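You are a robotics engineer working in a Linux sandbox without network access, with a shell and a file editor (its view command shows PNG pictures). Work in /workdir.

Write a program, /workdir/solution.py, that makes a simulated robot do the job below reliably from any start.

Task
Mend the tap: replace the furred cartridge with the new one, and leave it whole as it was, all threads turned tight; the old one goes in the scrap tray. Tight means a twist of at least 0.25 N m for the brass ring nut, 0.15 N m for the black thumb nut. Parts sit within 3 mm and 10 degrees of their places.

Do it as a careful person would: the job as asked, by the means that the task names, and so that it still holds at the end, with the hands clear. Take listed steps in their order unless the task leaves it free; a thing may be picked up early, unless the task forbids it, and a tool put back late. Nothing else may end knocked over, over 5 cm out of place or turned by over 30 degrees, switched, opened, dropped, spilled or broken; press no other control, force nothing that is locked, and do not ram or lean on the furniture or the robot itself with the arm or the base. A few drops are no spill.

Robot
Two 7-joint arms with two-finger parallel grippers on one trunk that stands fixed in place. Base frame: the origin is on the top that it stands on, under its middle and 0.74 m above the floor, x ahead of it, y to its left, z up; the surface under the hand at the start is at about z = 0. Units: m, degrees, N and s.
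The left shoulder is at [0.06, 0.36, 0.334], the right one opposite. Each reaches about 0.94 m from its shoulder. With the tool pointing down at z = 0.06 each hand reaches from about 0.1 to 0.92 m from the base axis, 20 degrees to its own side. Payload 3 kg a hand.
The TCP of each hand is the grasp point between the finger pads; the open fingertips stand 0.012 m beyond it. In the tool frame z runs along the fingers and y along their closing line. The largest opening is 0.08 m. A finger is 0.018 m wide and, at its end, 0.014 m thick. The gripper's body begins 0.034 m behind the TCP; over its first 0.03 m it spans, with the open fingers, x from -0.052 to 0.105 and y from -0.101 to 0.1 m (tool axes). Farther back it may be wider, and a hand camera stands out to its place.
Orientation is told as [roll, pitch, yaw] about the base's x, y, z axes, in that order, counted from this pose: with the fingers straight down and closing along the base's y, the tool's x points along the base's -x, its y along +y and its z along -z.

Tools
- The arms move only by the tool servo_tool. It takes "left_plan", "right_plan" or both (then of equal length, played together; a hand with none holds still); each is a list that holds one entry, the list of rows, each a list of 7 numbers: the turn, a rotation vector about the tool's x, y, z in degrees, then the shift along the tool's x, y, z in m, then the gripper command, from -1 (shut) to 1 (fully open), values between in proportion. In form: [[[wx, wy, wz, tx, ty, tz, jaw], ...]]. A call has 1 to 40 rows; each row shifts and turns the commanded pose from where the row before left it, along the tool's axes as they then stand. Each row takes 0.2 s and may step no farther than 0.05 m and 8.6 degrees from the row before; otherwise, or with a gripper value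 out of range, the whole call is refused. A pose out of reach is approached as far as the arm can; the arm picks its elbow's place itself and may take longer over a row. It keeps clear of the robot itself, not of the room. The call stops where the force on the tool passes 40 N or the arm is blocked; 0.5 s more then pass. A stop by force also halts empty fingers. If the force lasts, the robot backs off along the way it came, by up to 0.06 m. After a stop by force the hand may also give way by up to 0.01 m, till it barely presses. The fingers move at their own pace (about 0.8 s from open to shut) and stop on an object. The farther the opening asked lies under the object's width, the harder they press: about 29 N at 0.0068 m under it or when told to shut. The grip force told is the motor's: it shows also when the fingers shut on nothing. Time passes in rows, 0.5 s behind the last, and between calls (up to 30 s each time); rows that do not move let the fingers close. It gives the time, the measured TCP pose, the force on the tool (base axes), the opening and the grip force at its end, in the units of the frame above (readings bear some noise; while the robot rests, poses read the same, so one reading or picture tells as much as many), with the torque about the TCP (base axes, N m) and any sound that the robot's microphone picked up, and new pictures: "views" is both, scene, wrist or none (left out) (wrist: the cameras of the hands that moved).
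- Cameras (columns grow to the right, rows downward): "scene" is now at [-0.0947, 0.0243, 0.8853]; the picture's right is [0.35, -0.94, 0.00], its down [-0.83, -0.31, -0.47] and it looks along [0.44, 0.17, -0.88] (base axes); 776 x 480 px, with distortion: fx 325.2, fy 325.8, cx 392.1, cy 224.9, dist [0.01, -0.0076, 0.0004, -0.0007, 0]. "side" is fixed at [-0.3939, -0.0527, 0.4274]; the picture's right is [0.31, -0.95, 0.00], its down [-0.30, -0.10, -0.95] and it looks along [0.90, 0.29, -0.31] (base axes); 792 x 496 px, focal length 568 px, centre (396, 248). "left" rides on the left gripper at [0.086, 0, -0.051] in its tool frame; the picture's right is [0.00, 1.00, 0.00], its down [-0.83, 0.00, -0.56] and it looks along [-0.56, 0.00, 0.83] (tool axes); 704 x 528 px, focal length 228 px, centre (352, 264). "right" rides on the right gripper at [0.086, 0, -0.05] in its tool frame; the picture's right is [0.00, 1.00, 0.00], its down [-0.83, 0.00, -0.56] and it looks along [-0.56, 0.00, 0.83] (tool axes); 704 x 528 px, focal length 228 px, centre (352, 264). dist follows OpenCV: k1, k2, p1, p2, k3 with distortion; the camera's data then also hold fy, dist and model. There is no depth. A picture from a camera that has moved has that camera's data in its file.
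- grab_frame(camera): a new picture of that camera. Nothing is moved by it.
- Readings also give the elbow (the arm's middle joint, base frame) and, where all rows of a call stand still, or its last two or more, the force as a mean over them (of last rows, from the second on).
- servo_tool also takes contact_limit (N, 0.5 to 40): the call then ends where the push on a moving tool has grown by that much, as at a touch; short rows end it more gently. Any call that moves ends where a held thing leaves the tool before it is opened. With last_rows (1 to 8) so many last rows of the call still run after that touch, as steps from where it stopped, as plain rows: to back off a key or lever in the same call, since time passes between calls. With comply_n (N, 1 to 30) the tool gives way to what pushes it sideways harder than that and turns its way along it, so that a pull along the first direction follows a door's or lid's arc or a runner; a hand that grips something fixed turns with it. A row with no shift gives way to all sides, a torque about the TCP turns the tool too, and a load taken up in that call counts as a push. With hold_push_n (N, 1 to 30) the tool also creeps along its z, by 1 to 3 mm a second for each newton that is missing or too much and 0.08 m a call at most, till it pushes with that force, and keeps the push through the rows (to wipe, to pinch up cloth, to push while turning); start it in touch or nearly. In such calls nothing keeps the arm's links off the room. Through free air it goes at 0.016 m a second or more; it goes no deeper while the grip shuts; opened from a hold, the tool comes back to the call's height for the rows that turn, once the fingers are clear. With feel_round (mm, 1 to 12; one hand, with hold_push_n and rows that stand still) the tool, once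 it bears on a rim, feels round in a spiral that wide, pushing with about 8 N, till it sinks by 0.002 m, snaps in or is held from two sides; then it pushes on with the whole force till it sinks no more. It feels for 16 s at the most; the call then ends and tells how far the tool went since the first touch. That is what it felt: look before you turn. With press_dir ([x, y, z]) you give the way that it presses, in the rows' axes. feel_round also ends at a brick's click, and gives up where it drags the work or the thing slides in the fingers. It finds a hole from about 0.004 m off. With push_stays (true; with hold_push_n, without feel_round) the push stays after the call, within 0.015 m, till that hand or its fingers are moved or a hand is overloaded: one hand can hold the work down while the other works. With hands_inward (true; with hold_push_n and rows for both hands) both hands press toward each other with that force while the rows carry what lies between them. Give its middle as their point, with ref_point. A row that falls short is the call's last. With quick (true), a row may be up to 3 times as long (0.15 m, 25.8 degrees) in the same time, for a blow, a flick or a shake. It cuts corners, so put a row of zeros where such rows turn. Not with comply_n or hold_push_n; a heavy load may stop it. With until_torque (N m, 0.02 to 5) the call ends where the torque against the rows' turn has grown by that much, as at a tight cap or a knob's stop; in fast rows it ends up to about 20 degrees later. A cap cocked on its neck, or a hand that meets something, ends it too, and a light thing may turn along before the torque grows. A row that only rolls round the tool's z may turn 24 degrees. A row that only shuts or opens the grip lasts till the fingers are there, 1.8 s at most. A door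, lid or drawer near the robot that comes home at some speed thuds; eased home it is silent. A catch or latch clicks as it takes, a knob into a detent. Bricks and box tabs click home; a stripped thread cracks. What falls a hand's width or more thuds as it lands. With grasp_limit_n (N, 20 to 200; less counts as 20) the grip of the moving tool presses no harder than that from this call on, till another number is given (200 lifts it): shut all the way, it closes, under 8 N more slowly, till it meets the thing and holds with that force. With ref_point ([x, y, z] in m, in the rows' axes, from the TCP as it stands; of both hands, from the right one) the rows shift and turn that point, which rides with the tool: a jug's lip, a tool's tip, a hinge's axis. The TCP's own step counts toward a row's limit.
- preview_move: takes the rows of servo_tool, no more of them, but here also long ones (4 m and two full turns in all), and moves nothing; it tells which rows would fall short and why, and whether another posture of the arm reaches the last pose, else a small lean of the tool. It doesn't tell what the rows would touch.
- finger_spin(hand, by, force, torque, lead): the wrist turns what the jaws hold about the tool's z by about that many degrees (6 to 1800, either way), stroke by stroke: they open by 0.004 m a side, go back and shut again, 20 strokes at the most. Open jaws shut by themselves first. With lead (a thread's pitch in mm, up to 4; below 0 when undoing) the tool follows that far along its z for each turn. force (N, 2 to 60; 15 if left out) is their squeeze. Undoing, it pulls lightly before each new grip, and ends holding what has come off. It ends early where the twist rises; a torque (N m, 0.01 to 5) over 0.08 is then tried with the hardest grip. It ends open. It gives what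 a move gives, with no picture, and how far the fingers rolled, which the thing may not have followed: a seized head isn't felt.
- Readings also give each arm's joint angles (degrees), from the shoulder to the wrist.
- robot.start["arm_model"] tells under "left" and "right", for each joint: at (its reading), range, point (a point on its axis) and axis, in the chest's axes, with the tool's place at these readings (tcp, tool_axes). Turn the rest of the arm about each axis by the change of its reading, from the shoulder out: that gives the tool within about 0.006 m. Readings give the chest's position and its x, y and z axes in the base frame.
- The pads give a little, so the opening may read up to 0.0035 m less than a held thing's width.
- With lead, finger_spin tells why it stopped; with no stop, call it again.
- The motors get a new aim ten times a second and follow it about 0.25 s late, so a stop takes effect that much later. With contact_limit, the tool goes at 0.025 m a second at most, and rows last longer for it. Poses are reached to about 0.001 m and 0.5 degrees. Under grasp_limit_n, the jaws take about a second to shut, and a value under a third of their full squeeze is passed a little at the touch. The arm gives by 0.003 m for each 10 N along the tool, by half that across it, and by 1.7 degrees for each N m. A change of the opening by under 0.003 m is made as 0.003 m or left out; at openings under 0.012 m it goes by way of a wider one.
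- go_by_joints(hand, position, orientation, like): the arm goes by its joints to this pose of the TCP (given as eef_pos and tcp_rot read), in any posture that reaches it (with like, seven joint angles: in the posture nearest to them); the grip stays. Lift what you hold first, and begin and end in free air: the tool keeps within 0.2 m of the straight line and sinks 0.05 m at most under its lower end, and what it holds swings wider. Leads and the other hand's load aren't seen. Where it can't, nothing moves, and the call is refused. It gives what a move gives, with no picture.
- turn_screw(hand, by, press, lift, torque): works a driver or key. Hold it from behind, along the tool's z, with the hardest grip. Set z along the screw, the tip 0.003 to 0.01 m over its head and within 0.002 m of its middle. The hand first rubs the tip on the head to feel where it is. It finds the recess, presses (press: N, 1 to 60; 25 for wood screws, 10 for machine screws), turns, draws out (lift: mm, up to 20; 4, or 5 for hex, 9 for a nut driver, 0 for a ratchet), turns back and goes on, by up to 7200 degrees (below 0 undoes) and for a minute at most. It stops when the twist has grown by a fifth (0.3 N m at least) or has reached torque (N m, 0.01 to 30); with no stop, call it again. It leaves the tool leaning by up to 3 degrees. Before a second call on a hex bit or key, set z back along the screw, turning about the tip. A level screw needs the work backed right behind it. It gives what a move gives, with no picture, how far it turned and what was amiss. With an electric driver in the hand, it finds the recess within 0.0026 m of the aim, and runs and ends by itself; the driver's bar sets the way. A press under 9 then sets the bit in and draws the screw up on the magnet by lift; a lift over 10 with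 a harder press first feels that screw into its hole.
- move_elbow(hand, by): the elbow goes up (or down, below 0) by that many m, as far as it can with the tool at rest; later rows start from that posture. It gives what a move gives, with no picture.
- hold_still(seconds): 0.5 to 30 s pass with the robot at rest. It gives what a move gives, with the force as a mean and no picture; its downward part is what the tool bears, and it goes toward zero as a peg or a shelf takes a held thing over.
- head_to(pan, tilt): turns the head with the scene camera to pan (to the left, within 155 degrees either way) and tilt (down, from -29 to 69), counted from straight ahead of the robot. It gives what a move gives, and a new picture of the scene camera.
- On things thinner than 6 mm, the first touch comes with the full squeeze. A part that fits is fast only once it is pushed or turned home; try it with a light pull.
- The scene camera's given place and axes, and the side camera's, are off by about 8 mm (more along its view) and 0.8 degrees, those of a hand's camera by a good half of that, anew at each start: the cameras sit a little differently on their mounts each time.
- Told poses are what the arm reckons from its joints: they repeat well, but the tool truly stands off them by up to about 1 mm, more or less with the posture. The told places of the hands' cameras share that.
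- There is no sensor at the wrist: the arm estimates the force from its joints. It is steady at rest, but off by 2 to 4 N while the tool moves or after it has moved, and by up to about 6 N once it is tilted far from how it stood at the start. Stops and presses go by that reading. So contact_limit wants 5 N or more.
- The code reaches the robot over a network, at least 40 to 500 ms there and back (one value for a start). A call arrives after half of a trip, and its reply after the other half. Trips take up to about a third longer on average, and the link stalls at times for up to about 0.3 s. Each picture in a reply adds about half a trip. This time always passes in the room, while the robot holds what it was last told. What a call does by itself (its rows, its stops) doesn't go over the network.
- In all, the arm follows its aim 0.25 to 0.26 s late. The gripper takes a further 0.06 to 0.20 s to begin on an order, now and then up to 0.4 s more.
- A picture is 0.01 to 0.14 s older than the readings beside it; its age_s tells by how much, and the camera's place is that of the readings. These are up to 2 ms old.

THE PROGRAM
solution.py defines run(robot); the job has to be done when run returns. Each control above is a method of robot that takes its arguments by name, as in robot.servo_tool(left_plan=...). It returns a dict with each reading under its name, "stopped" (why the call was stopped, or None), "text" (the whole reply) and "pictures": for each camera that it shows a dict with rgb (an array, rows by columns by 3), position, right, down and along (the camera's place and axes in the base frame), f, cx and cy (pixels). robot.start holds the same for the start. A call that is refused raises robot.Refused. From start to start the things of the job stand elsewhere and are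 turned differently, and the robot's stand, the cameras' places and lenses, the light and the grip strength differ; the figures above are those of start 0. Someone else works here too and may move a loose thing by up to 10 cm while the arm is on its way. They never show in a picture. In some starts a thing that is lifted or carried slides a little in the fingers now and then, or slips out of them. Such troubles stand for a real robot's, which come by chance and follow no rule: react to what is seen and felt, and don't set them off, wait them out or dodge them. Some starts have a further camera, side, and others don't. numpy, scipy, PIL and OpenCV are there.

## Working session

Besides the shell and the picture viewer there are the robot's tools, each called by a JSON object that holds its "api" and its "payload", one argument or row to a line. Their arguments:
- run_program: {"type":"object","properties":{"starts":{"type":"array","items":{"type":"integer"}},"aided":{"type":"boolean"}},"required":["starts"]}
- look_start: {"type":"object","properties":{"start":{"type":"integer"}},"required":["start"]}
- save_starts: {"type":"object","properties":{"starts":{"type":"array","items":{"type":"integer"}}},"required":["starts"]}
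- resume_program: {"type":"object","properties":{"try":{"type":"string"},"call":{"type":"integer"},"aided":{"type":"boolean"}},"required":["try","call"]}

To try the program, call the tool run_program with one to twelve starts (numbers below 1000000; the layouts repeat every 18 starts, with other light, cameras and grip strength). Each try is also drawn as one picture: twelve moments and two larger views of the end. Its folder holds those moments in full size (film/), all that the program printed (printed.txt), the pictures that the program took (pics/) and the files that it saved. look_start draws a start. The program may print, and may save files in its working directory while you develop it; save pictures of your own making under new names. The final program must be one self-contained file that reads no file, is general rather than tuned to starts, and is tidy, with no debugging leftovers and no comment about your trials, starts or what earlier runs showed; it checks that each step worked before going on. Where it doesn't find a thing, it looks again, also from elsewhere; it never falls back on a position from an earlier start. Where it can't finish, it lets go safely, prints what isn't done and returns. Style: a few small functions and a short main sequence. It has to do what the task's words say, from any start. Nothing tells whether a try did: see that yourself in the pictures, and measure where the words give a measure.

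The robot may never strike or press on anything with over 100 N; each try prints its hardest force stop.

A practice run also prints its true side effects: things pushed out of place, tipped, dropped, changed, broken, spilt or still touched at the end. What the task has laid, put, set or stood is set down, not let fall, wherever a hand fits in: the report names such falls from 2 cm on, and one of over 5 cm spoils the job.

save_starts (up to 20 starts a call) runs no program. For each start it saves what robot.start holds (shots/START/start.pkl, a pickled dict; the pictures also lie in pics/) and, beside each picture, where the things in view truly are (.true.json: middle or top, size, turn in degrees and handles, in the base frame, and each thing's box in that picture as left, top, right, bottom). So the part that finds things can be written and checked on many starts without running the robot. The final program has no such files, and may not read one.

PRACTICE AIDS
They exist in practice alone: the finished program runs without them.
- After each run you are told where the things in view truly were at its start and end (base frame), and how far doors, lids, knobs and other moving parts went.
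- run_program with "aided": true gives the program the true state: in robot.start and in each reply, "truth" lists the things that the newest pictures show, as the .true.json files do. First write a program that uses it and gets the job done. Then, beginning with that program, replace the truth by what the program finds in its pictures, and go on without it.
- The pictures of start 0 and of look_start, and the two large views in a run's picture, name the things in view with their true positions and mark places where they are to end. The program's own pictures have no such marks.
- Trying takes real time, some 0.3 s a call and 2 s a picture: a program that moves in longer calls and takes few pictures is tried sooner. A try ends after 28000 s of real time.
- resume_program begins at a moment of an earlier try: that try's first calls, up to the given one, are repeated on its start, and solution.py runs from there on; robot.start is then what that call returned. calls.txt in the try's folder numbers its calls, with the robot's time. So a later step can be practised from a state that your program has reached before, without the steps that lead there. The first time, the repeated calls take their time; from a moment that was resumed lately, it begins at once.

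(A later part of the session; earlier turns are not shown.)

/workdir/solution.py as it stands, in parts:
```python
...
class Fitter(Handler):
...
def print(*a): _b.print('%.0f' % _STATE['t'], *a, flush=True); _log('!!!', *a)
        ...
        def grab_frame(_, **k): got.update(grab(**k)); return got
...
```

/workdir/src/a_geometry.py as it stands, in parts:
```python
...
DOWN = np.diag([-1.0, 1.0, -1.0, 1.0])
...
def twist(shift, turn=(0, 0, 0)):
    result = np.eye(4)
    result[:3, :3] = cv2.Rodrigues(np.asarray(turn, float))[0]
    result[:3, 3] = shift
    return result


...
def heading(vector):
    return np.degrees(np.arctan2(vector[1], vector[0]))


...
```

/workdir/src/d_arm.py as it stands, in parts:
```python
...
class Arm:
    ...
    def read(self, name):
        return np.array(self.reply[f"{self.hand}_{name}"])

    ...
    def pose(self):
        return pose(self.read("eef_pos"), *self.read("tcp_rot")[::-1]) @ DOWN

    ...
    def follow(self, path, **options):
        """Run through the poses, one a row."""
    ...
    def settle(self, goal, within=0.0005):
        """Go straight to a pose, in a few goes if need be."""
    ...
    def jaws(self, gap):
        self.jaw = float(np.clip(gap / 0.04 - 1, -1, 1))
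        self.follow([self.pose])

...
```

```bash
cd /workdir; cat src/c_sight.py src/e_find.py
```

```text
# ------------------------------------------------------------------- sight

# Middle and spread of log(red / green), log(blue / green) and log(green), counted from the table's.
COLOURS = {"table": ((-0.03, 0.01, 0.0), (0.16, 0.1, 0.7)), "wood": ((-0.27, -0.14, 0.35), (0.13, 0.11, 0.6)),
           "yellow": ((-0.32, -0.7, 0.6), (0.2, 0.35, 0.7)), "blue": ((-0.8, 0.48, -0.1), (0.4, 0.28, 1.2)),
           "white": ((-0.47, 0.07, 0.95), (0.17, 0.14, 0.6)), "black": ((-0.47, 0.09, -0.5), (0.22, 0.17, 0.8)),
           "chrome": ((-0.47, 0.07, 0.6), (0.2, 0.17, 1.0)), "brass": ((-0.15, -0.6, 0.2), (0.35, 0.28, 1.3)),
           "beige": ((-0.38, -0.06, 0.6), (0.17, 0.14, 0.9))}
# Leeways: how far a fit may shift (m) and turn (rad) a pose.
FLAT = (0.008, 0.008, 0, 0, 0, 0.2)
FREE = (0.006, 0.006, 0.004, 0.1, 0.1, 0.2)
ON_STEM = (0.0005, 0.0005, 0.005, 0.03, 0.03, 0.1)
IN_HAND = (0.004, 0.0002, 0.004, 0.01, 0.04, 0.05)
FIXED = (0,) * 6
FULL = 30000


def sample(image, pixels):
    """The image's values at pixels given as rows by columns by 2."""
    return cv2.remap(image, np.asarray(pixels, np.float32), None, cv2.INTER_LINEAR, borderMode=cv2.BORDER_REPLICATE)


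class View:
    """A picture and its camera. The things may hide one another, and so may the screens: (owner, solids, pose)."""

    def __init__(self, picture, things, mount=np.eye(4), screens=()):
        self.told = np.eye(4)
        self.told[:3] = np.transpose([picture[key] for key in ("right", "down", "along", "position")])
        self.pose, self.things, self.screens, self.maps = self.told @ mount, things, list(screens), {}
        self.focal = np.array([picture["f"], picture.get("fy", picture["f"])])
        self.centre = np.array([picture["cx"], picture["cy"]]) - 0.5
        self.shades = cv2.GaussianBlur(np.log(picture["rgb"].astype(np.float32) + 12), (0, 0), 0.7)
        tones = self.shades @ np.float32([[1, 0, 0], [-1, -1, 1], [0, 1, 0]])
        red = tones[::4, ::4][tones[::4, ::4, :2].sum(2) > 0.22]
        self.tones = tones - np.median(np.r_[red, [(0.55, -0.19, 4.3)] * 200], axis=0).astype(np.float32)

    def project(self, points):
        to_camera, focal, centre = (array.astype(points.dtype) for array in (inv(self.pose), self.focal, self.centre))
        local = apply(to_camera, points)
        return local[..., :2] / np.maximum(local[..., 2:], 0.001) * focal + centre

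    def sees(self, points, pieces=()):
        pixels = self.project(points)
        seen = ((pixels > 5) & (pixels < np.array(self.shades.shape[1::-1]) - 6)).all(1)
        for owner, solids, where in self.screens + [(thing, thing.solids, thing.pose) for thing in self.things]:
            if owner not in pieces and where is not None:
                eye, local = apply(inv(where), self.pose[:3, 3]), apply(inv(where), points)
                for solid in solids:
                    seen[seen] = ~solid.hides(eye, local[seen])
        return seen

    def shows(self, colour, points, blur):
        """How much the picture has that colour at each point."""
        like = self.likeness(colour, blur)
        pixels = self.project(points).round().astype(int).clip(0, np.array(like.shape[::-1]) - 1)
        return like[pixels[:, 1], pixels[:, 0]] / FULL

    def likeness(self, colour, blur):
        """How much each pixel has that colour, from 0 to FULL."""
        if (colour, blur) not in self.maps:
            middle, spread = np.float32(COLOURS[colour])
            like = np.exp(-(((self.tones - middle) / spread) ** 2).sum(2))
            self.maps[colour, blur] = np.int16(FULL * cv2.GaussianBlur(like, (0, 0), blur))
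        return self.maps[colour, blur]

    def pixels_per_metre(self, point):
        return self.focal[0] / norm(point - self.pose[:3, 3])

    def outline(self, thing, where):
        """The edges that show: their places, their runs, their colours and the side that the colour is on."""
        eye = apply(inv(where), self.pose[:3, 3])
        places, runs, normals = thing.edges[:, 0], thing.edges[:, 1], thing.edges[:, 2:]
        facing = np.einsum("efk,ek->ef", normals, eye - places) > 0
        crease = np.einsum("ek,ek->e", normals[:, 0], normals[:, 1]) < 0.85
        shown = (facing[:, 0] != facing[:, 1]) | (facing[:, 0] & crease)
        for solid in thing.solids:
            shown[shown] = ~solid.hides(eye, places[shown])
        shown[shown] = self.sees(apply(where, places[shown]), thing.pieces)
        # Chrome shows its own colour only on faces that mirror the ceiling.
        coloured = facing & ((thing.colours != "chrome")[:, None] | (normals @ where[2, :3] > 0.5))
        side = (coloured[:, 0] * 1.0 - coloured[:, 1]) * (thing.colours != "")
        return apply(where, places[shown]), runs[shown] @ where[:3, :3].T, thing.colours[shown], side[shown]

    def crossing(self, outline):
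        """An outline's pixels, the way across it at each, and the length that each stands for."""
        pixels = self.project(outline[0])
        along = self.project(outline[0] + outline[1]) - pixels
        length = norm(along, axis=1) + 1e-9
        return pixels, along[:, ::-1] * [1, -1] / length[:, None], length

    def colour_steps(self, outline, pixels, across, blur):
        """How far each outline point's colour drops across it, at a row of pixels for each point."""
        steps, colours, side = np.zeros(pixels.shape[:2], np.float32), outline[2], outline[3]
        blur = 2 ** (round(2 * np.log2(max(blur, 1))) / 2)
        for colour in np.unique(colours[side != 0]):
            some, like = colours == colour, self.likeness(colour, blur)
            inward = np.float32(across * side[:, None])[some, None]
            steps[some] = sample(like, pixels[some] + inward) - sample(like, pixels[some] - inward)
        return steps * np.float32(1.25 * blur / FULL)

    def match(self, outline, pixels, across, reach):
        """The offset from each point to an edge across it, and its weight. Far edges are told by colour."""
        offsets = np.arange(-reach - 1, reach + 1.1, 0.5)
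        lines = pixels[:, None] + offsets[:, None] * across[:, None]
        if reach > 3:
            slope = 0.4 * self.colour_steps(outline, lines[:, 1:-1], across, reach / 6).clip(0)
        else:
            shades = sum(sample(self.shades, lines + k * across[:, None, ::-1] * [1, -1]) for k in (-1, 0, 1)) / 3
            slope = norm(shades[:, 2:] - shades[:, :-2], axis=2)
        before, here, after, offsets = slope[:, :-2], slope[:, 1:-1], slope[:, 2:], offsets[2:-2]
        merit = ((here >= before) & (here > after)) * np.minimum(here, 0.25) * np.exp(-(offsets / reach) ** 2)
        best = np.arange(len(pixels)), merit.argmax(1)
        nudge = (before - after)[best] / np.minimum((before - 2 * here + after)[best], -1e-6)
        return offsets[best[1]] + 0.25 * nudge.clip(-1, 1), (merit[best] > 0) * (here[best] / 0.12 - 0.2).clip(0, 1)


def fit(thing, start, views, leeway, mount_leeway=FIXED, axes=np.eye(4), reaches=(12, 8, 5, 3, 2, 2)):
    """Shift and turn a pose, within the leeway along the axes, till the outline lies on the pictures' edges.

    With mount_leeway the views' cameras are corrected too.
    """
    spread, change = np.r_[leeway, mount_leeway] + 1e-9, np.zeros(12)
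    cameras, frame = [view.pose for view in views], twist(start[:3, 3] - axes[:3, 3]) @ axes
    where = start
    for reach in reaches:
        rows = [np.zeros((0, 14))]
        for view in views:
            outline = view.outline(thing, where)
            if len(outline[0]):
                pixels, across, length = view.crossing(outline)
                offset, weight = view.match(outline, pixels, across, reach)
                local = apply(inv(view.pose), outline[0])
                pull = np.c_[across, -(across * local[:, :2]).sum(1) / local[:, 2]] * view.focal[0] / local[:, 2:]
                framed = pull @ view.pose[:3, :3].T @ frame[:3, :3]
                arms = apply(inv(frame), outline[0]) - change[:3]
                rows.append(np.c_[framed, np.cross(arms, framed), -pull, -np.cross(local, pull),
                                  offset, weight * length.clip(max=3) / 3])
        rows = np.concatenate(rows)
        rates, offset, weight, step = rows[:, :12] * spread, rows[:, 12], rows[:, 13], np.zeros(12)
        for _ in range(5):
            trust = weight / (1 + ((offset - rates @ step) * 4 / reach) ** 2) * 0.4
            step = np.linalg.solve((rates.T * trust) @ rates + np.eye(12), (rates.T * trust) @ offset - change / spread)
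        change += step * spread
        where = frame @ twist(change[:3], change[3:6]) @ inv(frame) @ start
        for view, camera in zip(views, cameras):
            view.pose = camera @ twist(change[6:9], change[9:])
    return where


def evidence(thing, where, views):
    """How much speaks for a pose, in pixels of outline, and which share of the outline is found."""
    found = total = 0.0
    for view in views:
        outline = view.outline(thing, where)
        if len(outline[0]):
            pixels, across, length = view.crossing(outline)
            offset, weight = view.match(outline, pixels, across, 2)
            steps = view.colour_steps(outline, pixels[:, None], across, 1.4)[:, 0]
            found += (weight * np.exp(-offset ** 2) + 1.3 * steps) @ length
            total += (1 + abs(outline[3])) @ length
    return found - 0.3 * total, found / (total + 10)


def best_shift(thing, where, views, shifts, step):
    """The pose, shifted so that the thing's colours agree best with the pictures, after its score."""
    score = np.zeros(len(shifts))
    for view in views:
        outline, scale = view.outline(thing, where), view.pixels_per_metre(where[:3, 3])
        outline = [column[outline[3] != 0][::2] for column in outline]
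        _, across, length = view.crossing(outline)
        pixels = view.project(np.float32(outline[0][:, None]) + np.float32(shifts))
        score += length @ (view.colour_steps(outline, pixels, across, 0.7 * step * scale) - 0.15) / scale
    return score.max(), twist(shifts[score.argmax()]) @ where


def guesses(thing, views, patches, step, rests):
    """Poses at which the thing's colours show, if it rests on a place in one of the patches; the best come first."""
    found = [best_shift(thing, twist(places[0]) @ rest, views, places - places[0], step)
             for places in patches for rest in rests]
    return [where for _, where in sorted(found, key=lambda guess: -guess[0])]


def coloured_patches(thing, views, places):
    """The few groups of places that show most of the thing's main colour, each with its middle first."""
    middles = places + (0, 0, min(thing.high[2] / 2, thing.size / 4))
    seen, coloured = np.zeros(len(places), bool), np.zeros(len(places), int)
    for view in views:
        sees = view.sees(middles, thing.pieces)
        seen |= sees
        coloured += sees * np.digitize(view.shows(thing.solids[0].colour, middles, 1), (0.15, 0.3, 0.6))
    spots, places = KDTree(places.repeat(coloured, axis=0)), places[seen]
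    hints = spots.query_ball_point(places, 0.3 * thing.size, return_length=True)
    for _ in range(5):
        if hints.any():
            lead = places[hints.argmax()]
            near = norm(places - lead, axis=1) < 0.55 * thing.size
            hints[near] = 0
            yield np.r_[[lead], places[near]]


def likeliest(thing, starts, views, leeway, **options):
    """The best of the poses fitted from these starts, and the share of its outline that is found."""
    fits = [fit(thing, start, views, leeway, reaches=reaches, **options)
            for start in starts for reaches in ((3, 2, 2), (8, 5, 3, 2, 2))]
    scores = [evidence(thing, where, views) for where in fits]
    return max(((score, where, share) for where, (score, share) in zip(fits, scores)),
               key=lambda result: result[0], default=(0, None, 0))[1:]


def measure(thing, expected, views, leeway, axes=np.eye(4)):
    """Like likeliest, for a thing within about twice the leeway of where it is expected."""
    ticks = [np.arange(-round(2000 * room), round(2000 * room) + 1) * 0.001 for room in leeway[:3]]
    shifts = np.stack(np.meshgrid(*ticks), -1).reshape(-1, 3) @ axes[:3, :3].T
    return likeliest(thing, [expected, best_shift(thing, expected, views, shifts, 0.001)[1]], views, leeway, axes=axes)


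def distinct(poses, distance):
    """The poses that are not near an earlier one."""
    return [where for k, where in enumerate(poses) if all(apart(where, other) > distance for other in poses[:k])]


# ----------------------------------------------------------------- finding

HIGH = 0.34   # a hand at this height is over everything on the table


class Lookout:
    """Moves the hands about the table, one at a time, and finds things with their cameras."""

    def __init__(self, robot):
        self.robot, self.arms = robot, [Arm(robot, hand) for hand in ("left", "right")]
        self.scene = Scene([arm.shoulder for arm in self.arms])
        self.arm = self.worker = None

    def other(self, arm):
        return self.arms[arm is self.arms[0]]

    def obstacles(self, arm, *without):
        """What an arm has to keep clear of while the other is parked."""
        return np.r_[self.scene.obstacles(*without), self.other(arm).points_at_rest]

    def in_the_way(self):
        """What the working arm has to keep clear of now."""
        other = self.other(self.arm)
        return np.r_[self.scene.obstacles(), other.points(other.read("joint angles"))]

    def go(self, goal):
        self.arm.travel(goal, self.in_the_way())

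    def use(self, arm):
        """Park the other arm, and work with this one from now on."""
        self.arm = self.other(arm)
        if not self.arm.parked:
            self.go(self.arm.parking)
        self.arm = arm
        if not arm.calibrated:
            self.calibrate()

    def look(self):
        arm = self.arm
        screens = [(arm, gripper(arm.gap), arm.pose)]
        if arm.load:
            screens.append((arm.load, arm.load.solids, arm.pose @ arm.grasp))
        picture = self.robot.grab_frame(camera=arm.hand)["pictures"][arm.hand]
        return View(picture, self.scene.things, arm.mount, screens)

    def look_around(self, at, height):
        """Views of a point from three sides, from as near over it and as near that height as the arm can."""
        arm, views, points = self.arm, [], self.in_the_way()
        stations = np.concatenate([grid(at, 0.24, 0.04) + z * Z for z in height + np.arange(-0.12, 0.2, 0.04) if z > 0.11])
        stations = stations[norm((stations - (*at[:2], height)) * (1, 1, 0.5), axis=1).argsort()]
        for roll in (-80, 45, 170)[::1 if arm.read("joint angles")[6] > -45 else -1]:
            for goal in (pose(station, heading(station - arm.shoulder) + arm.side * roll) @ DOWN for station in stations):
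                joints = arm.solve(goal)
                if joints is None or arm.mishaps_near(goal) or not arm.in_free_air(joints, points):
                    continue
                if arm.route(goal, points):
                    self.go(goal)
                    views.append(self.look())
                    break
        return views

    def guess(self, thing, views, middle, radius, step):
        """Rough poses of a thing near a point. A part may be on the table, in the tray or caught on the tap's stem."""
        scene, places, patches = self.scene, grid(middle, radius, step), []
        places = places[scene.from_edge(places) > -0.02]
        if thing in scene.parts:
            places[:, 2] = scene.floor(places)
            by_tray = (abs(apply(inv(scene.tray.pose), places)[:, :2]) < scene.tray.high[:2] + 0.01).all(1)
            patches, places = list(coloured_patches(thing, views, places[by_tray])), places[~by_tray]
            if norm(middle[:2] - scene.tap.pose[:2, 3]) < radius + 0.02:
                patches.append(scene.tap.pose[:3, 3] + np.outer(np.arange(thing.seat, 0.165, 0.002), Z))
        return guesses(thing, views, chain(patches, coloured_patches(thing, views, places)), step, thing.rests)

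    def recognise(self, thing, views, middle, radius):
        """The likeliest pose of a thing near a point, if it is sure enough, or None."""
        found = self.guess(thing, views, middle, radius, thing.size / 20)
        starts = [where for way in (0, 1, 2) for where in [where for where in found if round(tilt(where) / 90) == way][:6]]
        if thing in self.scene.parts:
            starts += [self.scene.settled(thing, fit(thing, start, views, FREE)) for start in starts]
        where, share = likeliest(thing, [start for start in starts if self.scene.has_room(thing, start)], views, FLAT)
        if share and thing in (self.scene.old, self.scene.new):
            where, share = likeliest(thing, [where @ pose(yaw=spin) for spin in YAWS], views, FLAT)
        return self.scene.tidied(thing, where) if share > thing.sure and self.scene.has_room(thing, where) else None

    def head_views(self):
        yield [View(self.robot.start["pictures"]["scene"], self.scene.things)]
        yield [View(self.robot.start["pictures"][arm.hand], self.scene.things) for arm in self.arms]
        for pan in (35, 0, -35):
            yield [View(self.robot.head_to(pan=pan, tilt=60)["pictures"]["scene"], self.scene.things)]

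    def survey(self):
        """Find the tap, choose the arm that works on it, and find all else on the table."""
        scene = self.scene
        whole = scene.whole_tap(scene.parts[:3])
        found = (self.recognise(whole, views, np.array([0.4, 0]), 0.65) for views in self.head_views())
        where = next((where for where in found if where is not None), None)
        if where is None:
            raise GiveUp("the tap is not to be seen")
        scene.place_tap(where, scene.parts[:5])
        self.worker = min(self.arms, key=lambda arm: norm(where[:3, 3] - arm.shoulder))
        self.use(self.worker)
        for arm in self.arms:
            arm.choose_parking((0.62, 0.56, 0.5), scene.obstacles())
        self.use(self.worker)
        self.find_missing(where[:3, 3])

    def find_missing(self, near):
        for thing in [self.scene.tray] + self.scene.parts:
            if thing.pose is None:
                self.search(thing, near)

    def find_leaflet(self, views, near):
        for views in chain([views], self.head_views()):
            self.scene.leaflet.pose = self.recognise(self.scene.leaflet, views, near, 0.6)
            if self.scene.leaflet.pose is not None:
                return
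        raise GiveUp("the leaflet, which the hands must keep clear of, is not to be seen")

    def calibrate(self):
        """Correct the camera's told place by the tap, seen from all sides. The worker also maps the table."""
        arm, scene = self.arm, self.scene
        stack, at = scene.stack(), scene.tap.pose[:3, 3]
        whole, views = scene.whole_tap(stack), []
        for height in (HIGH, 0.21):
            views += self.look_around(at, height)
            if scene.leaflet.pose is None:
                self.find_leaflet(views, at)
        step = whole.size / 40
        patches = coloured_patches(whole, views, grid(at, 0.05, step))
        starts = guesses(whole, views, patches, step, [pose(yaw=heading(scene.tap.pose[:3, 0]))])
        where = fit(whole, (starts + [scene.tap.pose])[0], views, FLAT, (0.003, 0.003, 0.005) + (0.005,) * 3,
                    reaches=(20, 16, 12, 8, 6, 4, 3, 2, 2))
        if evidence(whole, where, views)[1] < whole.sure:
            raise Retry("the tap is not seen well enough")
        arm.mount, arm.calibrated = inv(views[0].told) @ views[0].pose, True
        if arm is self.worker:
            scene.place_tap(where, stack)
            points = grid(at, 0.8, 0.02)
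            scene.map_table(points, np.any([view.sees(points) & (view.shows("table", points, 2) > 0.3) for view in views], 0))

    def confirm(self, thing):
        """Take one picture; if the thing is about where it should be, set its pose right."""
        leeway = ON_STEM if self.scene.on_tap(thing.pose) else FLAT
        where, share = measure(thing, thing.pose, [self.look()], leeway)
        thing.pose = self.scene.tidied(thing, where) if share > thing.sure else None
        return thing.pose is not None

    def is_bare(self, at, radius):
        """Take one picture; tell whether nothing has been put on the table round a point."""
        view, points = self.look(), grid(at, radius, 0.004)
        return (view.shows("table", points[view.sees(points)], 2) < 0.1).sum() < 18

    def inspect(self, thing, at):
        """Look closely at a place; tell whether the thing lies there, in whatever way."""
        thing.pose = None
        views = self.look_around(at, at[2] + max(0.12, thing.high[2] + 0.07))
        thing.pose = self.recognise(thing, views, at, 0.02 + thing.size / 2)
        return thing.pose is not None

    def search(self, thing, near):
        """Look for a thing from high up, first around a point and then from other places."""
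        thing.pose = None
        others = [spot for spot in grid(near, 0.6, 0.2) if cdist([spot], self.scene.table).min() < 0.05]
        for station in [near] + sorted(others, key=lambda spot: norm(spot - near))[1:]:
            if not self.arm.load:
                self.use(self.worker if norm(station - self.worker.shoulder) < 0.85 else self.other(self.worker))
            views = self.look_around(station, HIGH)
            starts = self.guess(thing, views, station, 0.4, thing.size / 12)
            leads = [fit(thing, start, views, FLAT, reaches=(5, 3, 2, 2)) for start in distinct(starts, thing.size / 8)[:20]]
            for lead in distinct(sorted(leads, key=lambda lead: -evidence(thing, lead, views)[0]), thing.size / 2)[:3]:
                if self.inspect(thing, lead[:3, 3]):
                    return
        raise GiveUp(f"the {thing.name} is not to be found")

    def find(self, thing, near):
        if not self.inspect(thing, near):
            self.search(thing, near)

    def check_on(self, thing):
        """Make sure where a thing is that should be under the hand; tell whether it was there."""
        expected = thing.pose
        if not self.confirm(thing):
            self.find(thing, expected[:3, 3])
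        return apart(thing.pose, expected) < 0.01 and turned(thing.pose, expected) < 15

    def check_grasp(self):
        """Look whether the load has slid in the fingers, and note how it sits then. One picture tells little along its view."""
        arm, view = self.arm, self.look()
        expected = arm.pose @ arm.grasp
        where, share = measure(arm.load, expected, [view], IN_HAND, axes=arm.pose)
        ray = expected[:3, 3] - view.pose[:3, 3]
        if tilt(inv(expected) @ where) > 4:
            arm.grasp = inv(arm.pose) @ where
            raise Retry(f"the {arm.load.name} turned in the fingers")
        if norm(np.cross(where[:3, 3] - expected[:3, 3], ray / norm(ray))) > 0.0018:
            arm.grasp = inv(arm.pose) @ twist((where - expected)[:3, 3]) @ expected
```

```bash
cd /workdir; cat /tmp/L.sh; cat dev/hook.py; ls runs/021_start137 | head -20; grep -n "finger_spin" runs/021_start137/calls.txt | head -50 | cut -c1-260
```

```text
L () { grep -v '^ *[0-9]* *\. \|look v\|  any_grip\|  take \|  find\|  relay\|recover$' runs/*_start$1/log.txt | awk -v a=$2 -v b=$3 '$1>=a && $1<=b' | sed 's/black thumb nut/knob/g; s/mixer lever/lever/g; s/brass ring nut/ring/g; s/ cpu.*//; s/  */ /g' | cut -c1-170; }
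M () { cat runs/*_start$1/log.txt | awk -v a=$2 -v b=$3 '$1>=a && $1<=b' | sed 's/black thumb nut/knob/g; s/mixer lever/lever/g; s/brass ring nut/ring/g; s/ cpu.*//; s/  */ /g; s/ TRUE.*//; s/, /,/g; s/ like .*//; s/stopped in row \([0-9]*\) ([a-z ]*): the force on the tool/STOP\1/' | cut -c1-${4:-190}; }


# ---- development log (not part of the final program)
import json as _json, sys as _sys, time as _time, pickle as _pickle, builtins as _b
_LOG = open('log.txt', 'w'); _STATE = {'n': 0, 'truth': {}, 'depth': 0, 't': 0}
_NAMES = {'cartridge': 'new cartridge', 'mixer scrap': 'scrap tray'}
def _log(*a): _b.print('%5.0f' % _STATE['t'], ' ' * _STATE['depth'], *a, file=_LOG, flush=True)
def print(*a): _b.print('%.0f' % _STATE['t'], *a, flush=True); _log('!!!', *a)
def _fmt(v):
    if isinstance(v, Thing): return v.name + ('' if v.pose is None else '@' + _fmt(v.pose))
    if isinstance(v, Arm): return v.hand
    if isinstance(v, np.ndarray) and v.shape == (4, 4):
        t = tilt(v); t = 180 - t if t > 90 and _STATE.get('tool') else t
        return '(%.1f %.1f %.1f y%.0f t%.0f)' % (*v[:3, 3] * 1000, heading(v[:3, 0]), t)
    if isinstance(v, np.ndarray) and v.shape == (3,): return str((v * 1000).round().astype(int).tolist())
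    if isinstance(v, (list, tuple)): return '[%s]' % ' '.join(map(_fmt, v)) if len(v) < 4 else '[%d]' % len(v)
    if isinstance(v, float): return '%.4g' % v
    return type(v).__name__ if isinstance(v, View) else getattr(v, '__name__', str(v))
def _truth(thing):
    t = _STATE['truth'].get(getattr(thing, 'name', None))
    return '' if not t else 'TRUE %s z%s y%s t%s' % (t.get('centre') or t.get('top'), t.get('foot_top_z'), t.get('yaw'), t.get('tilt'))
def _trace(cls, name):
    f = getattr(cls, name)
    def g(self, *a, **k):
        if name not in ('confirm', 'recognise', 'check_grasp'): _log(name, *map(_fmt, a))
        _STATE['depth'] += 1; c = _time.process_time()
        try: r = f(self, *a, **k)
        finally: _STATE['depth'] -= 1
        if name in ('confirm', 'recognise', 'any_grip', 'meeting', 'calibrate', 'placing'):
            _log('=', name, _fmt(a[0]) if a else _fmt(self.arm.mount), '' if name == 'confirm' else _fmt(r), 'share %.2f' % _STATE.get('share', 0), _truth(a[0]) if a else '', 'cpu %.1f' % (_time.process_time() - c))
        return r
    g.__name__ = name; setattr(cls, name, g)
for _n in 'survey calibrate search inspect confirm recognise take put relay drag make_room find any_grip meeting hand_over recover take_off scrap fit_on insert spin'.split(): _trace(Fitter, _n)
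_likeliest = likeliest
def likeliest(*a, **k):
    r = _likeliest(*a, **k); _STATE['share'], _STATE['fit'] = r[1], r[0]; return r
_grasp = Fitter.check_grasp
def _check(self):
    e = self.arm.pose @ self.arm.grasp
    try: _grasp(self)
    finally: _log('= grasp', (inv(self.arm.pose)[:3, :3] @ (_STATE['fit'] - e)[:3, 3] * 1000).round(1), 'tilt %.1f turn %.1f share %.2f' % (tilt(inv(e) @ _STATE['fit']), turned(e, _STATE['fit']), _STATE['share']), _fmt(e), _truth(self.arm.load))
Fitter.check_grasp = _check
def _bare(self, at, radius):
    view, points = self.look(), grid(at, radius, 0.004); n = (view.shows("table", points[view.sees(points)], 2) < 0.1).sum()
    _log('= bare', n, _fmt(at)); return n < 18
Fitter.is_bare = _bare
_call = Arm.call
def _logged(self, tool, **o):
    try: return _call(self, tool, **o)
    finally:
        r = self.reply; _STATE['t'] = r['t']; _STATE['tool'] = True
        heard = [l for l in r['text'].split('\n') if l.startswith(('heard', 'fingers rolled'))]
        kind = 'joints' if tool == 'go_by_joints' else 'spin' if tool == 'finger_spin' else 'feel' if 'feel_round' in o else 'creep' if 'contact_limit' in o else 'rows'
        _log('.', self.hand[0], kind, _fmt(self.pose), 'gap %.1f' % (1000 * self.gap), 'F', r[self.hand + '_contact_force'], 'q', self.read('joint angles').round().astype(int).tolist(), ('like %s' % np.round(o['like']).astype(int).tolist()) if 'like' in o else '', (r['stopped'] or '')[:90], heard or '')
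        _STATE['tool'] = False
Arm.call = _logged
_look = Fitter.look
def _looked(self):
    grab = self.robot.grab_frame; got = {}
    class R:
        def grab_frame(_, **k): got.update(grab(**k)); return got
    robot, self.robot = self.robot, R()
    try: view = _look(self)
    finally: self.robot = robot
    pic = got['pictures'][self.arm.hand]; _STATE['n'] += 1; name = 'v%03d' % _STATE['n']
    _STATE['truth'].update({_NAMES.get(t['name'], t['name']): t for t in got.get('truth', [])})
    cv2.imwrite(name + '.png', pic['rgb'][:, :, ::-1])
    _json.dump({**{k: np.asarray(v).tolist() for k, v in pic.items() if k != 'rgb'}, 'tool': self.arm.pose.tolist(), 'gap': self.arm.gap, 'truth': got.get('truth', []), 'mount': self.arm.mount.tolist(), 'hand': self.arm.hand,
                'scene': [None if t.pose is None else t.pose.tolist() for t in self.scene.things], 'load': self.arm.load and self.arm.load.name, 'grasp': self.arm.grasp.tolist() if self.arm.load else None}, open(name + '.json', 'w'))
    _log('look', name); return view
Fitter.look = _looked
calls.txt
film
film.png
log.txt
pics
printed.txt
solution.py
v001.json
v001.png
v002.json
v002.png
v003.json
v003.png
v004.json
v004.png
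v005.json
v005.png
v006.json
v006.png
v007.json
44:44 151.4 s finger_spin
47:47 187.1 s finger_spin
49:49 220.9 s finger_spin
51:51 240.9 s finger_spin
102:102 354.4 s finger_spin
105:105 390.3 s finger_spin
108:108 426.2 s finger_spin
111:111 446.8 s finger_spin
184:184 591.4 s finger_spin
190:190 626.2 s finger_spin
192:192 658.0 s finger_spin
198:198 706.0 s finger_spin
200:200 751.5 s finger_spin
206:206 802.5 s finger_spin
209:209 838.2 s finger_spin
215:215 896.0 s finger_spin
224:224 938.6 s finger_spin
230:230 976.2 s finger_spin
233:233 1012.7 s finger_spin
237:237 1050.3 s finger_spin
243:243 1089.7 s finger_spin
246:246 1127.3 s finger_spin
249:249 1162.2 s finger_spin
265:265 1214.2 s finger_spin
271:271 1247.8 s finger_spin
274:274 1279.1 s finger_spin
280:280 1332.2 s finger_spin
286:286 1370.9 s finger_spin
289:289 1406.0 s finger_spin
295:295 1458.0 s finger_spin
298:298 1473.1 s finger_spin
349:349 1578.4 s finger_spin
352:352 1609.1 s finger_spin
355:355 1640.1 s finger_spin
357:357 1691.2 s finger_spin
```

```bash
cd /workdir; for s in 132 133 134 135 136 137 138; do echo == $s; awk '/fit_on brass/{f=1} /fit_on chrome/{f=0} f' runs/021_start$s/log.txt | grep -E ' spin \(|fit_on|feel|creep|!!!' | sed 's/  */ /g; s/, /,/g; s/heard: //' | cut -c1-250; done | head -120
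```

```text
== 132
 540 fit_on brass ring nut@(468.0 -586.4 0.1 y-46 t0)
 551 . r creep (467.8 -586.5 19.1 y98 t0) gap 70.3 F [-0.4,0.9,-1.1] q [-28,26,-1,141,2,13,52] 
 564 . r creep (318.5 -190.2 125.3 y171 t0) gap 48.5 F [-1.5,0.5,1.7] q [32,-14,2,172,1,21,42] stopped in row 16 (right hand): the force on the tool changed by as much as was asked; the 
 595 . r spin (318.8 -190.5 124.0 y170 t0) gap 74.0 F [-2.2,-0.5,0.9] q [10,-14,29,172,19,22,31] ['fingers rolled: 360.0']
 631 . r spin (318.5 -190.3 124.2 y170 t0) gap 74.0 F [-0.7,1.6,0.7] q [10,-15,29,172,20,23,30] ['fingers rolled: 360.0']
 664 . r spin (318.4 -190.5 123.7 y170 t1) gap 74.0 F [-1.1,0.3,0.3] q [9,-15,31,172,18,22,32] ['fingers rolled: 360.0']
 685 . r spin (318.7 -190.2 125.2 y177 t0) gap 73.5 F [-1.0,0.2,2.2] q [11,-15,27,172,18,22,24] the twist at the wrist rose to the torque asked for ['fingers rolled: 45.0']
== 133
 602 fit_on brass ring nut@(379.1 536.3 0.1 y-135 t0)
 612 . l creep (379.5 536.5 18.2 y99 t0) gap 70.5 F [-1.1,-0.1,0.3] q [-28,19,0,159,4,2,-113] 
 629 . l creep (375.6 248.1 131.7 y45 t0) gap 48.6 F [1.0,-0.4,-0.4] q [20,-11,-1,168,0,23,-116] stopped in row 16 (left hand): the force on the tool changed by as much as was asked; the 
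 630 . l creep (376.0 247.6 130.2 y45 t0) gap 48.6 F [1.0,-0.4,0.3] q [20,-10,-1,168,0,23,-116] stopped in row 2 (left hand): the force on the tool changed by as much as was asked; the c 
 637 . l feel (374.9 246.8 125.0 y44 t1) gap 48.6 F [1.4,-0.6,0.8] q [20,-10,0,168,-1,21,-115] stopped in row 4 (left hand): it sank and bears again,or is held from two sides; the comm 
 638 . l creep (374.9 246.8 125.0 y44 t1) gap 48.6 F [1.2,0.4,1.2] q [20,-10,0,168,-1,21,-115] stopped in row 1 (left hand): the force on the tool changed by as much as was asked; the c 
 668 . l spin (375.2 247.3 123.2 y44 t1) gap 73.8 F [-0.4,-0.6,0.1] q [24,-9,-4,169,-3,20,-115] ['fingers rolled: 360.0']
 700 . l spin (375.9 247.9 124.2 y44 t1) gap 73.8 F [0.0,-1.2,-0.2] q [25,-9,-7,168,-4,20,-114] ['fingers rolled: 360.0']
 732 . l spin (375.1 247.1 123.6 y44 t1) gap 73.8 F [-1.1,0.2,-0.2] q [27,-9,-8,168,-2,22,-115] ['fingers rolled: 360.0']
 780 . l spin (376.7 248.5 127.0 y44 t0) gap 73.5 F [-1.9,-1.0,0.0] q [27,-10,-9,168,-4,22,-113] ['fingers rolled: 360.0']
 838 . l spin (376.0 247.7 125.4 y-147 t1) gap 73.5 F [-0.9,-0.4,0.9] q [5,-10,16,167,7,23,48] ['fingers rolled: 360.0']
 887 . l spin (375.3 248.3 126.3 y86 t1) gap 72.9 F [-0.2,-1.0,0.5] q [22,-10,-2,168,-2,22,-72] ['fingers rolled: 360.0']
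 923 . l spin (375.4 247.1 127.1 y91 t0) gap 73.2 F [0.2,0.6,0.9] q [41,-11,-25,168,-12,23,-61] the twist at the wrist rose to the torque asked for ['fingers rolled: 214.0']
== 134
 558 fit_on brass ring nut@(632.0 -514.2 0.1 y-45 t0)
 567 . r creep (632.4 -515.1 19.5 y-100 t0) gap 70.5 F [0.6,-0.5,2.5] q [-15,38,0,116,0,27,-96] 
 580 . r creep (318.3 -191.9 125.5 y-45 t0) gap 48.0 F [1.9,0.6,1.9] q [34,-14,-1,173,0,21,-102] stopped in row 16 (right hand): the force on the tool changed by as much as was asked; the 
 599 . r spin (317.5 -190.8 123.6 y134 t0) gap 73.2 F [0.8,-0.1,1.6] q [8,-15,32,172,22,22,64] ['fingers rolled: 360.0']
 633 . r spin (317.4 -190.9 123.9 y134 t1) gap 73.2 F [1.4,-0.2,1.3] q [8,-15,31,172,19,23,67] ['fingers rolled: 360.0']
 674 . r spin (317.8 -191.4 124.3 y-165 t0) gap 72.8 F [0.5,-0.6,0.5] q [19,-14,18,172,11,21,11] ['fingers rolled: 359.0']
 717 . r spin (318.6 -191.2 124.1 y-160 t0) gap 74.0 F [0.7,0.0,0.7] q [21,-14,15,172,10,21,6] the twist at the wrist rose to the torque asked for ['fingers rolled: 175.0']
== 135
 532 fit_on brass ring nut@(497.7 533.1 0.1 y-135 t0)
 542 . l creep (497.7 533.1 20.2 y80 t0) gap 69.4 F [0.5,0.8,0.0] q [-22,26,0,140,-1,13,-120] 
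 557 . l creep (374.6 247.5 125.0 y45 t0) gap 49.0 F [0.5,1.5,0.0] q [20,-10,0,168,0,22,-116] stopped in row 16 (left hand): the force on the tool changed by as much as was asked; the 
 586 . l spin (374.7 247.4 123.4 y44 t0) gap 74.1 F [1.2,0.3,-0.3] q [23,-9,-4,168,-3,22,-114] ['fingers rolled: 360.0']
 621 . l spin (374.5 247.3 124.0 y44 t0) gap 73.8 F [0.1,0.1,-0.4] q [26,-9,-7,168,-3,21,-114] ['fingers rolled: 360.0']
 652 . l spin (374.7 247.4 125.2 y44 t1) gap 73.8 F [0.6,1.0,-0.7] q [27,-10,-8,168,-3,22,-115] ['fingers rolled: 360.0']
 727 . l spin (374.9 247.7 125.7 y-154 t0) gap 73.8 F [1.0,0.4,-0.4] q [6,-10,16,168,8,22,40] ['fingers rolled: 360.0']
 753 . l spin (374.4 247.4 125.4 y-12 t0) gap 73.1 F [0.6,0.7,0.8] q [35,-10,-18,168,-9,21,-166] the twist at the wrist rose to the torque asked for ['fingers rolled: 205.0']
== 136
 651 fit_on brass ring nut@(582.9 -560.9 0.1 y-45 t0)
 663 . r creep (583.3 -561.2 19.4 y-99 t0) gap 70.3 F [-0.5,0.9,0.9] q [-22,34,0,123,0,23,-101] 
 676 . r creep (318.4 -191.2 125.9 y-46 t0) gap 47.9 F [-1.4,-0.4,2.2] q [34,-14,-1,173,-1,21,-101] stopped in row 16 (right hand): the force on the tool changed by as much as was asked; the 
 697 . r spin (318.4 -190.9 124.4 y134 t0) gap 73.1 F [-1.6,-0.1,0.3] q [8,-15,32,172,22,22,64] ['fingers rolled: 360.0']
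 730 . r spin (318.0 -190.8 124.6 y134 t0) gap 73.1 F [-2.2,-0.3,0.3] q [9,-15,30,172,21,22,65] ['fingers rolled: 360.0']
 763 . r spin (318.4 -191.0 124.4 y134 t0) gap 72.2 F [-0.9,-0.3,0.7] q [10,-15,29,172,19,23,66] ['fingers rolled: 360.0']
 800 . r spin (317.7 -190.5 128.4 y134 t0) gap 72.2 F [-1.9,-0.2,1.6] q [10,-16,30,172,20,23,66] ['fingers rolled: 360.0']
 867 . r spin (317.5 -191.9 125.0 y43 t0) gap 73.4 F [-1.7,-0.9,-0.1] q [-33,-63,86,166,79,64,120] ['fingers rolled: 243.0']
 904 . r spin (317.5 -191.8 124.5 y43 t0) gap 48.4 F [-1.2,-0.9,0.9] q [-33,-63,87,166,80,65,120] the arm has no room for the strokes ['fingers rolled: 2.0']
 941 . r spin (317.5 -191.7 124.0 y43 t0) gap 48.4 F [-1.2,-0.9,1.4] q [-34,-64,87,166,80,66,120] the arm has no room for the strokes ['fingers rolled: 2.0']
 978 . r spin (317.6 -191.6 123.7 y42 t0) gap 48.4 F [-1.3,-0.9,1.3] q [-34,-64,87,166,80,66,120] the arm has no room for the strokes ['fingers rolled: 2.0']
 978 !!! Trying again: the brass ring nut does not turn as it should.
 981 fit_on brass ring nut@(318.4 -190.8 107.0 y-45 t0)
 982 !!! Trying again: there is no free way for the hand.
 985 fit_on brass ring nut@(318.4 -190.8 107.0 y-45 t0)
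 987 !!! Trying again: there is no free way for the hand.
 989 fit_on brass ring nut@(318.4 -190.8 107.0 y-45 t0)
 991 !!! Trying again: there is no free way for the hand.
 994 fit_on brass ring nut@(318.4 -190.8 107.0 y-45 t0)
 996 !!! Trying again: there is no free way for the hand.
 999 fit_on brass ring nut@(318.4 -190.8 107.0 y-45 t0)
 1000 !!! Trying again: there is no free way for the hand.
 1003 fit_on brass ring nut@(318.4 -190.8 107.0 y-45 t0)
 1005 !!! Trying again: there is no free way for the hand.
 1008 fit_on brass ring nut@(318.4 -190.8 107.0 y-45 t0)
 1009 !!! Trying again: there is no free way for the hand.
 1012 fit_on brass ring nut@(318.4 -190.8 107.0 y-45 t0)
 1014 !!! Trying again: there is no free way for the hand.
 1016 fit_on brass ring nut@(318.4 -190.8 107.0 y-45 t0)
 1018 !!! Trying again: there is no free way for the hand.
 1021 fit_on brass ring nut@(318.4 -190.8 107.0 y-45 t0)
 1022 !!! Trying again: there is no free way for the hand.
 1025 fit_on brass ring nut@(318.4 -190.8 107.0 y-45 t0)
 1027 !!! Trying again: there is no free way for the hand.
 1027 !!! Stopped: too much went wrong. Not done: fit on the brass ring nut,fit on the chrome cover,fit on the mixer lever,fit on the black thumb nut.
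== 137
 510 fit_on brass ring nut@(605.6 391.4 0.1 y-135 t0)
 519 . l creep (605.1 391.9 18.8 y63 t0) gap 69.6 F [-0.2,1.6,0.9] q [-2,33,-1,126,1,21,-121] 
 523 !!! Trying again: the jaws did not get what they were to take.
 526 fit_on brass ring nut@(606.4 392.1 0.1 y-135 t0)
 540 !!! Trying again: the brass ring nut is not where it was.
 549 fit_on brass ring nut@(548.5 369.6 0.1 y-135 t0)
 557 . l creep (547.3 368.5 18.7 y-135 t0) gap 69.9 F [-0.8,0.7,-0.4] q [0,28,0,137,1,15,44] 
 571 . l creep (374.9 247.2 125.2 y-153 t0) gap 48.1 F [-1.4,1.8,-0.1] q [18,-10,2,168,0,21,46] stopped in row 16 (left hand): the force on the tool changed by as much as was asked; the 
 591 . l spin (374.7 247.2 123.6 y27 t0) gap 73.3 F [-0.5,0.5,-1.0] q [49,-11,-33,168,-16,22,-123] ['fingers rolled: 360.0']
 626 . l spin (374.8 247.3 125.7 y27 t0) gap 73.3 F [-1.4,0.9,0.0] q [50,-11,-34,168,-16,23,-123] ['fingers rolled: 360.0']
 658 . l spin (374.8 247.2 124.3 y26 t1) gap 72.5 F [-2.2,1.2,1.0] q [50,-11,-35,167,-16,23,-124] ['fingers rolled: 360.0']
 706 . l spin (374.8 247.2 126.2 y28 t0) gap 73.3 F [-1.3,1.7,0.5] q [45,-11,-29,168,-14,22,-123] ['fingers rolled: 360.0']
 752 . l spin (375.4 247.7 127.0 y26 t0) gap 72.2 F [-3.2,0.4,-0.2] q [45,-11,-30,168,-15,22,-124] ['fingers rolled: 360.0']
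 802 . l spin (376.7 247.4 126.2 y9 t0) gap 72.9 F [-1.0,1.7,-0.2] q [67,-14,-55,166,-29,25,-131] ['fingers rolled: 360.0']
 838 . l spin (377.3 249.1 126.8 y10 t0) gap 73.6 F [-0.8,0.0,-0.2] q [48,-11,-33,168,-16,22,-139] ['fingers rolled: 360.0']
 896 . l spin (374.7 247.8 126.2 y70 t1) gap 73.6 F [-1.6,1.2,0.2] q [33,-10,-15,168,-8,21,-85] ['fingers rolled: 360.0']
 896 !!! Trying again: the brass ring nut does not turn as it should.
 899 fit_on brass ring nut@(375.0 247.3 107.0 y-135 t0)
 905 . l creep (375.7 247.0 124.9 y81 t0) gap 69.6 F [-1.9,2.1,0.1] q [31,-10,-12,168,-6,22,-75] 
 939 . l spin (375.1 247.8 127.0 y-126 t1) gap 73.6 F [-1.0,1.3,1.1] q [8,-10,13,168,8,23,68] it turns too hard,or the strokes slip,at about 0.58 N m ['fingers rolled: -320.0']
 976 . l spin (375.0 247.2 125.6 y-126 t1) gap 73.3 F [-2.2,1.0,-0.8] q [5,-10,17,167,7,23,69] ['fingers rolled: -360.0']
 1013 . l spin (374.6 246.6 125.6 y-126 t0) gap 73.3 F [-1.6,1.9,-1.0] q [-16,-12,41,167,20,23,60] ['fingers rolled: -360.0']
 1050 . l spin (375.2 247.8 126.4 y-126 t0) gap 73.3 F [-1.7,0.4,-0.5] q [-16,-12,41,167,21,23,60] ['fingers rolled: -360.0']
 1090 . l spin (373.9 245.9 130.1 y-126 t1) gap 72.5 F [-0.2,0.4,-1.9] q [-17,-14,43,167,22,24,60] ['fingers rolled: -360.0']
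 1127 . l spin (375.7 248.6 129.0 y-126 t0) gap 73.3 F [-0.1,1.4,-1.0] q [-18,-13,44,167,22,24,58] ['fingers rolled: -360.0']
 1162 . l spin (373.8 246.7 134.0 y-126 t0) gap 48.1 F [-2.0,2.4,-3.0] q [-14,-14,40,168,22,25,59] it has come off its thread and is still held ['fingers rolled: -360.0']
 1171 . l creep (374.4 247.2 134.8 y171 t0) gap 48.1 F [-1.8,0.7,-2.2] q [19,-12,1,168,1,23,10] stopped in row 15 (left hand): the force on the tool changed by as much as was asked; the 
 1172 . l creep (374.7 247.4 134.5 y171 t0) gap 48.1 F [-2.5,0.9,-2.2] q [19,-12,1,168,1,23,10] stopped in row 2 (left hand): the force on the tool changed by as much as was asked; the c 
 1176 . l feel (373.9 247.4 128.9 y171 t0) gap 48.1 F [-2.3,0.1,0.3] q [19,-10,1,168,1,22,10] stopped in row 4 (left hand): it sank and bears again,or is held from two sides; the comm 
 1178 . l creep (373.9 247.3 128.9 y171 t0) gap 48.1 F [-2.3,0.8,0.4] q [19,-10,1,168,1,22,10] stopped in row 2 (left hand): the force on the tool changed by as much as was asked; the c 
 1178 . l creep (373.9 247.3 128.9 y171 t0) gap 48.1 F [-2.5,0.9,0.9] q [19,-10,1,168,1,22,10] stopped in row 2 (left hand): the force on the tool changed by as much as was asked; the c 
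 1182 . l feel (373.9 247.3 128.8 y171 t0) gap 48.1 F [-2.3,0.4,0.7] q [19,-10,1,168,1,22,10] stopped in row 4 (left hand): it sank and bears again,or is held from two sides; the comm 
 1183 . l creep (373.9 247.3 128.8 y171 t0) gap 48.1 F [-2.1,0.7,0.5] q [19,-10,1,168,1,22,10] stopped in row 2 (left hand): the force on the tool changed by as much as was asked; the c 
 1184 . l creep (373.9 247.3 128.8 y171 t0) gap 48.1 F [-2.1,0.8,0.5] q [19,-10,1,168,1,22,10] stopped in row 2 (left hand): the force on the tool changed by as much as was asked; the c 
 1188 . l feel (373.9 247.3 128.7 y171 t0) gap 48.1 F [-1.9,1.4,0.2] q [18,-10,2,168,1,22,10] stopped in row 4 (left hand): it sank and bears again,or is held from two sides; the comm 
 1189 . l creep (373.9 247.3 128.7 y171 t0) gap 48.1 F [-2.9,1.0,1.0] q [18,-10,2,168,1,22,10] stopped in row 2 (left hand): the force on the tool changed by as much as was asked; the c 
 1190 . l creep (373.9 247.3 128.7 y171 t0) gap 48.1 F [-2.5,1.0,0.9] q [18,-10,1,168,1,22,10] stopped in row 2 (left hand): the force on the tool changed by as much as was asked; the c 
 1194 . l feel (374.0 247.3 128.7 y171 t0) gap 48.1 F [-2.5,0.5,0.5] q [18,-10,2,168,1,22,10] stopped in row 4 (left hand): it sank and bears again,or is held from two sides; the comm 
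 1214 . l spin (374.5 247.6 126.6 y-10 t0) gap 73.3 F [-1.8,1.6,0.9] q [49,-12,-34,168,-17,23,-158] ['fingers rolled: 360.0']
 1248 . l spin (374.9 247.3 124.6 y-9 t0) gap 73.3 F [-1.0,1.7,0.7] q [50,-11,-34,167,-16,23,-158] ['fingers rolled: 360.0']
 1279 . l spin (375.6 247.4 124.6 y-10 t0) gap 73.3 F [-1.2,1.2,-0.6] q [51,-11,-36,168,-17,22,-159] ['fingers rolled: 360.0']
 1332 . l spin (374.4 247.5 127.9 y170 t0) gap 73.3 F [-1.7,2.2,-0.1] q [23,-10,-4,168,-1,22,11] ['fingers rolled: 360.0']
 1371 . l spin (373.1 248.3 126.5 y-9 t0) gap 73.6 F [-2.9,2.2,-0.3] q [47,-12,-32,168,-15,23,-159] ['fingers rolled: 360.0']
 1406 . l spin (375.7 247.4 126.4 y-8 t0) gap 73.6 F [-1.7,1.0,-0.9] q [46,-11,-30,168,-15,22,-158] ['fingers rolled: 360.0']
```

```bash
cd /workdir; sed -n 180,202p runs/021_start137/calls.txt; cat build.sh; ls dev; head -c 1500 runs/021_start137/printed.txt; for r in runs/0*_start*/log.txt; do awk '/fit_on brass/{f=1} /fit_on chrome/{f=0} f' $r | grep -E ' spin \(' | awk -v r=$r '{n++; last=$0} END{if(n) {match(last,/rolled: [-0-9.]*/); printf "%s:%d(%s) ", substr(r,6,12), n, substr(last,RSTART+8,RLENGTH-10)}}'; done
```

```text
180 564.4 s servo_tool
181 566.4 s go_by_joints
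182 566.5 s grab_frame
183 570.8 s servo_tool
184 591.4 s finger_spin
185 592.3 s servo_tool
186 593.1 s servo_tool
187 593.9 s servo_tool
188 594.6 s servo_tool
189 595.4 s servo_tool
190 626.2 s finger_spin
191 627.2 s servo_tool
192 658.0 s finger_spin
193 659.0 s servo_tool
194 659.7 s servo_tool
195 660.5 s servo_tool
196 661.3 s servo_tool
197 662.0 s servo_tool
198 706.0 s finger_spin
199 707.0 s servo_tool
200 751.5 s finger_spin
201 752.5 s servo_tool
202 753.2 s servo_tool
#!/bin/bash
# build.sh [dev files...] : solution.py = sources (+ development hooks)
cd /workdir && cat src/[a-f]_*.py "$@" > solution.py && python3 -c "import ast;ast.parse(open('solution.py').read())" && wc -l solution.py
bench.py
collect.py
drop.py
droptest.py
e1.py
e10.py
e11.py
e2.py
e3.py
e4.py
e5.py
e6.py
e7.py
e8.py
e9.py
fake.py
flip.py
geo.py
hook.py
hough.py
hough2.py
lib.py
m1.py
m2.py
mc.py
ov.py
plan.py
show.py
sim.py
spots.py
sub.py
v.py
523 Trying again: the jaws did not get what they were to take.
540 Trying again: the brass ring nut is not where it was.
896 Trying again: the brass ring nut does not turn as it should.
1694 The tap is mended.
016_start2/l:4(1) 016_start3/l:4(164) 018_start112:4(170) 019_start120:4(31) 019_start123:4(280) 019_start124:5(215) 021_start132:4(45) 021_start133:7(214) 021_start134:4(175) 021_start135:5(205) 021_start136:8(2) 021_start137:23(17) 021_start138:4(11) 
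```

```bash
cd /workdir; cat > dev/ring1.py <<'EOF'


def run(robot):
    hand = "left"
    print([k for k in robot.start])
    class A(Arm):
        def __init__(self):
            self.robot, self.hand, self.reply, self.load, self.jaw = robot, hand, robot.start, None, 0.8
    arm = A()
    axis = (0.3748, 0.2472)
    def ring():
        g = robot.grab_frame(camera=hand)
        t = [t for t in g.get("truth", []) if "ring" in t["name"]]
        return t and {k: t[0].get(k) for k in ("yaw", "foot_top_z", "centre")}
    def say(tag):
        r = arm.reply
        print(tag, "z %.1f yaw %.1f gap %.1f grip %s" % (1000 * arm.pose[2, 3], heading(arm.pose[:3, 1]), 1000 * arm.gap, r[hand + "_finger_force"]),
              "F", r[hand + "_contact_force"], "T", r[hand + "_ft_torque"], "q7 %.0f" % arm.read("joint angles")[6], (r["stopped"] or "")[:70], flush=True)
    yaw0 = heading(arm.pose[:3, 1]) - 90
    print(ring())
    for z in (0.1235, 0.1235, 0.1235, 0.1235, 0.1255, 0.1275, 0.1228):
        arm.jaws(0.06)
        arm.settle(pose((*axis, z), yaw0) @ DOWN)
        arm.follow([arm.pose] * 3); say("open")
        arm.jaws(0); arm.follow([arm.pose] * 3); say("shut")
        start = arm.pose
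        stopped = arm.follow([start @ twist((0, 0, 0), (0, 0, np.radians(3 * k))) for k in range(1, 21)], until_torque=0.15)
        say("turned")
        if stopped:
            for k in range(7):
                arm.follow([arm.pose @ twist((0, 0, 0), (0, 0, np.radians(4)))] + []); arm.follow([arm.pose] * 3); say("  step")
        print(ring())
EOF
cat src/a_geometry.py src/b_things.py src/d_arm.py dev/ring1.py > solution.py
```

```text
(no output)
```

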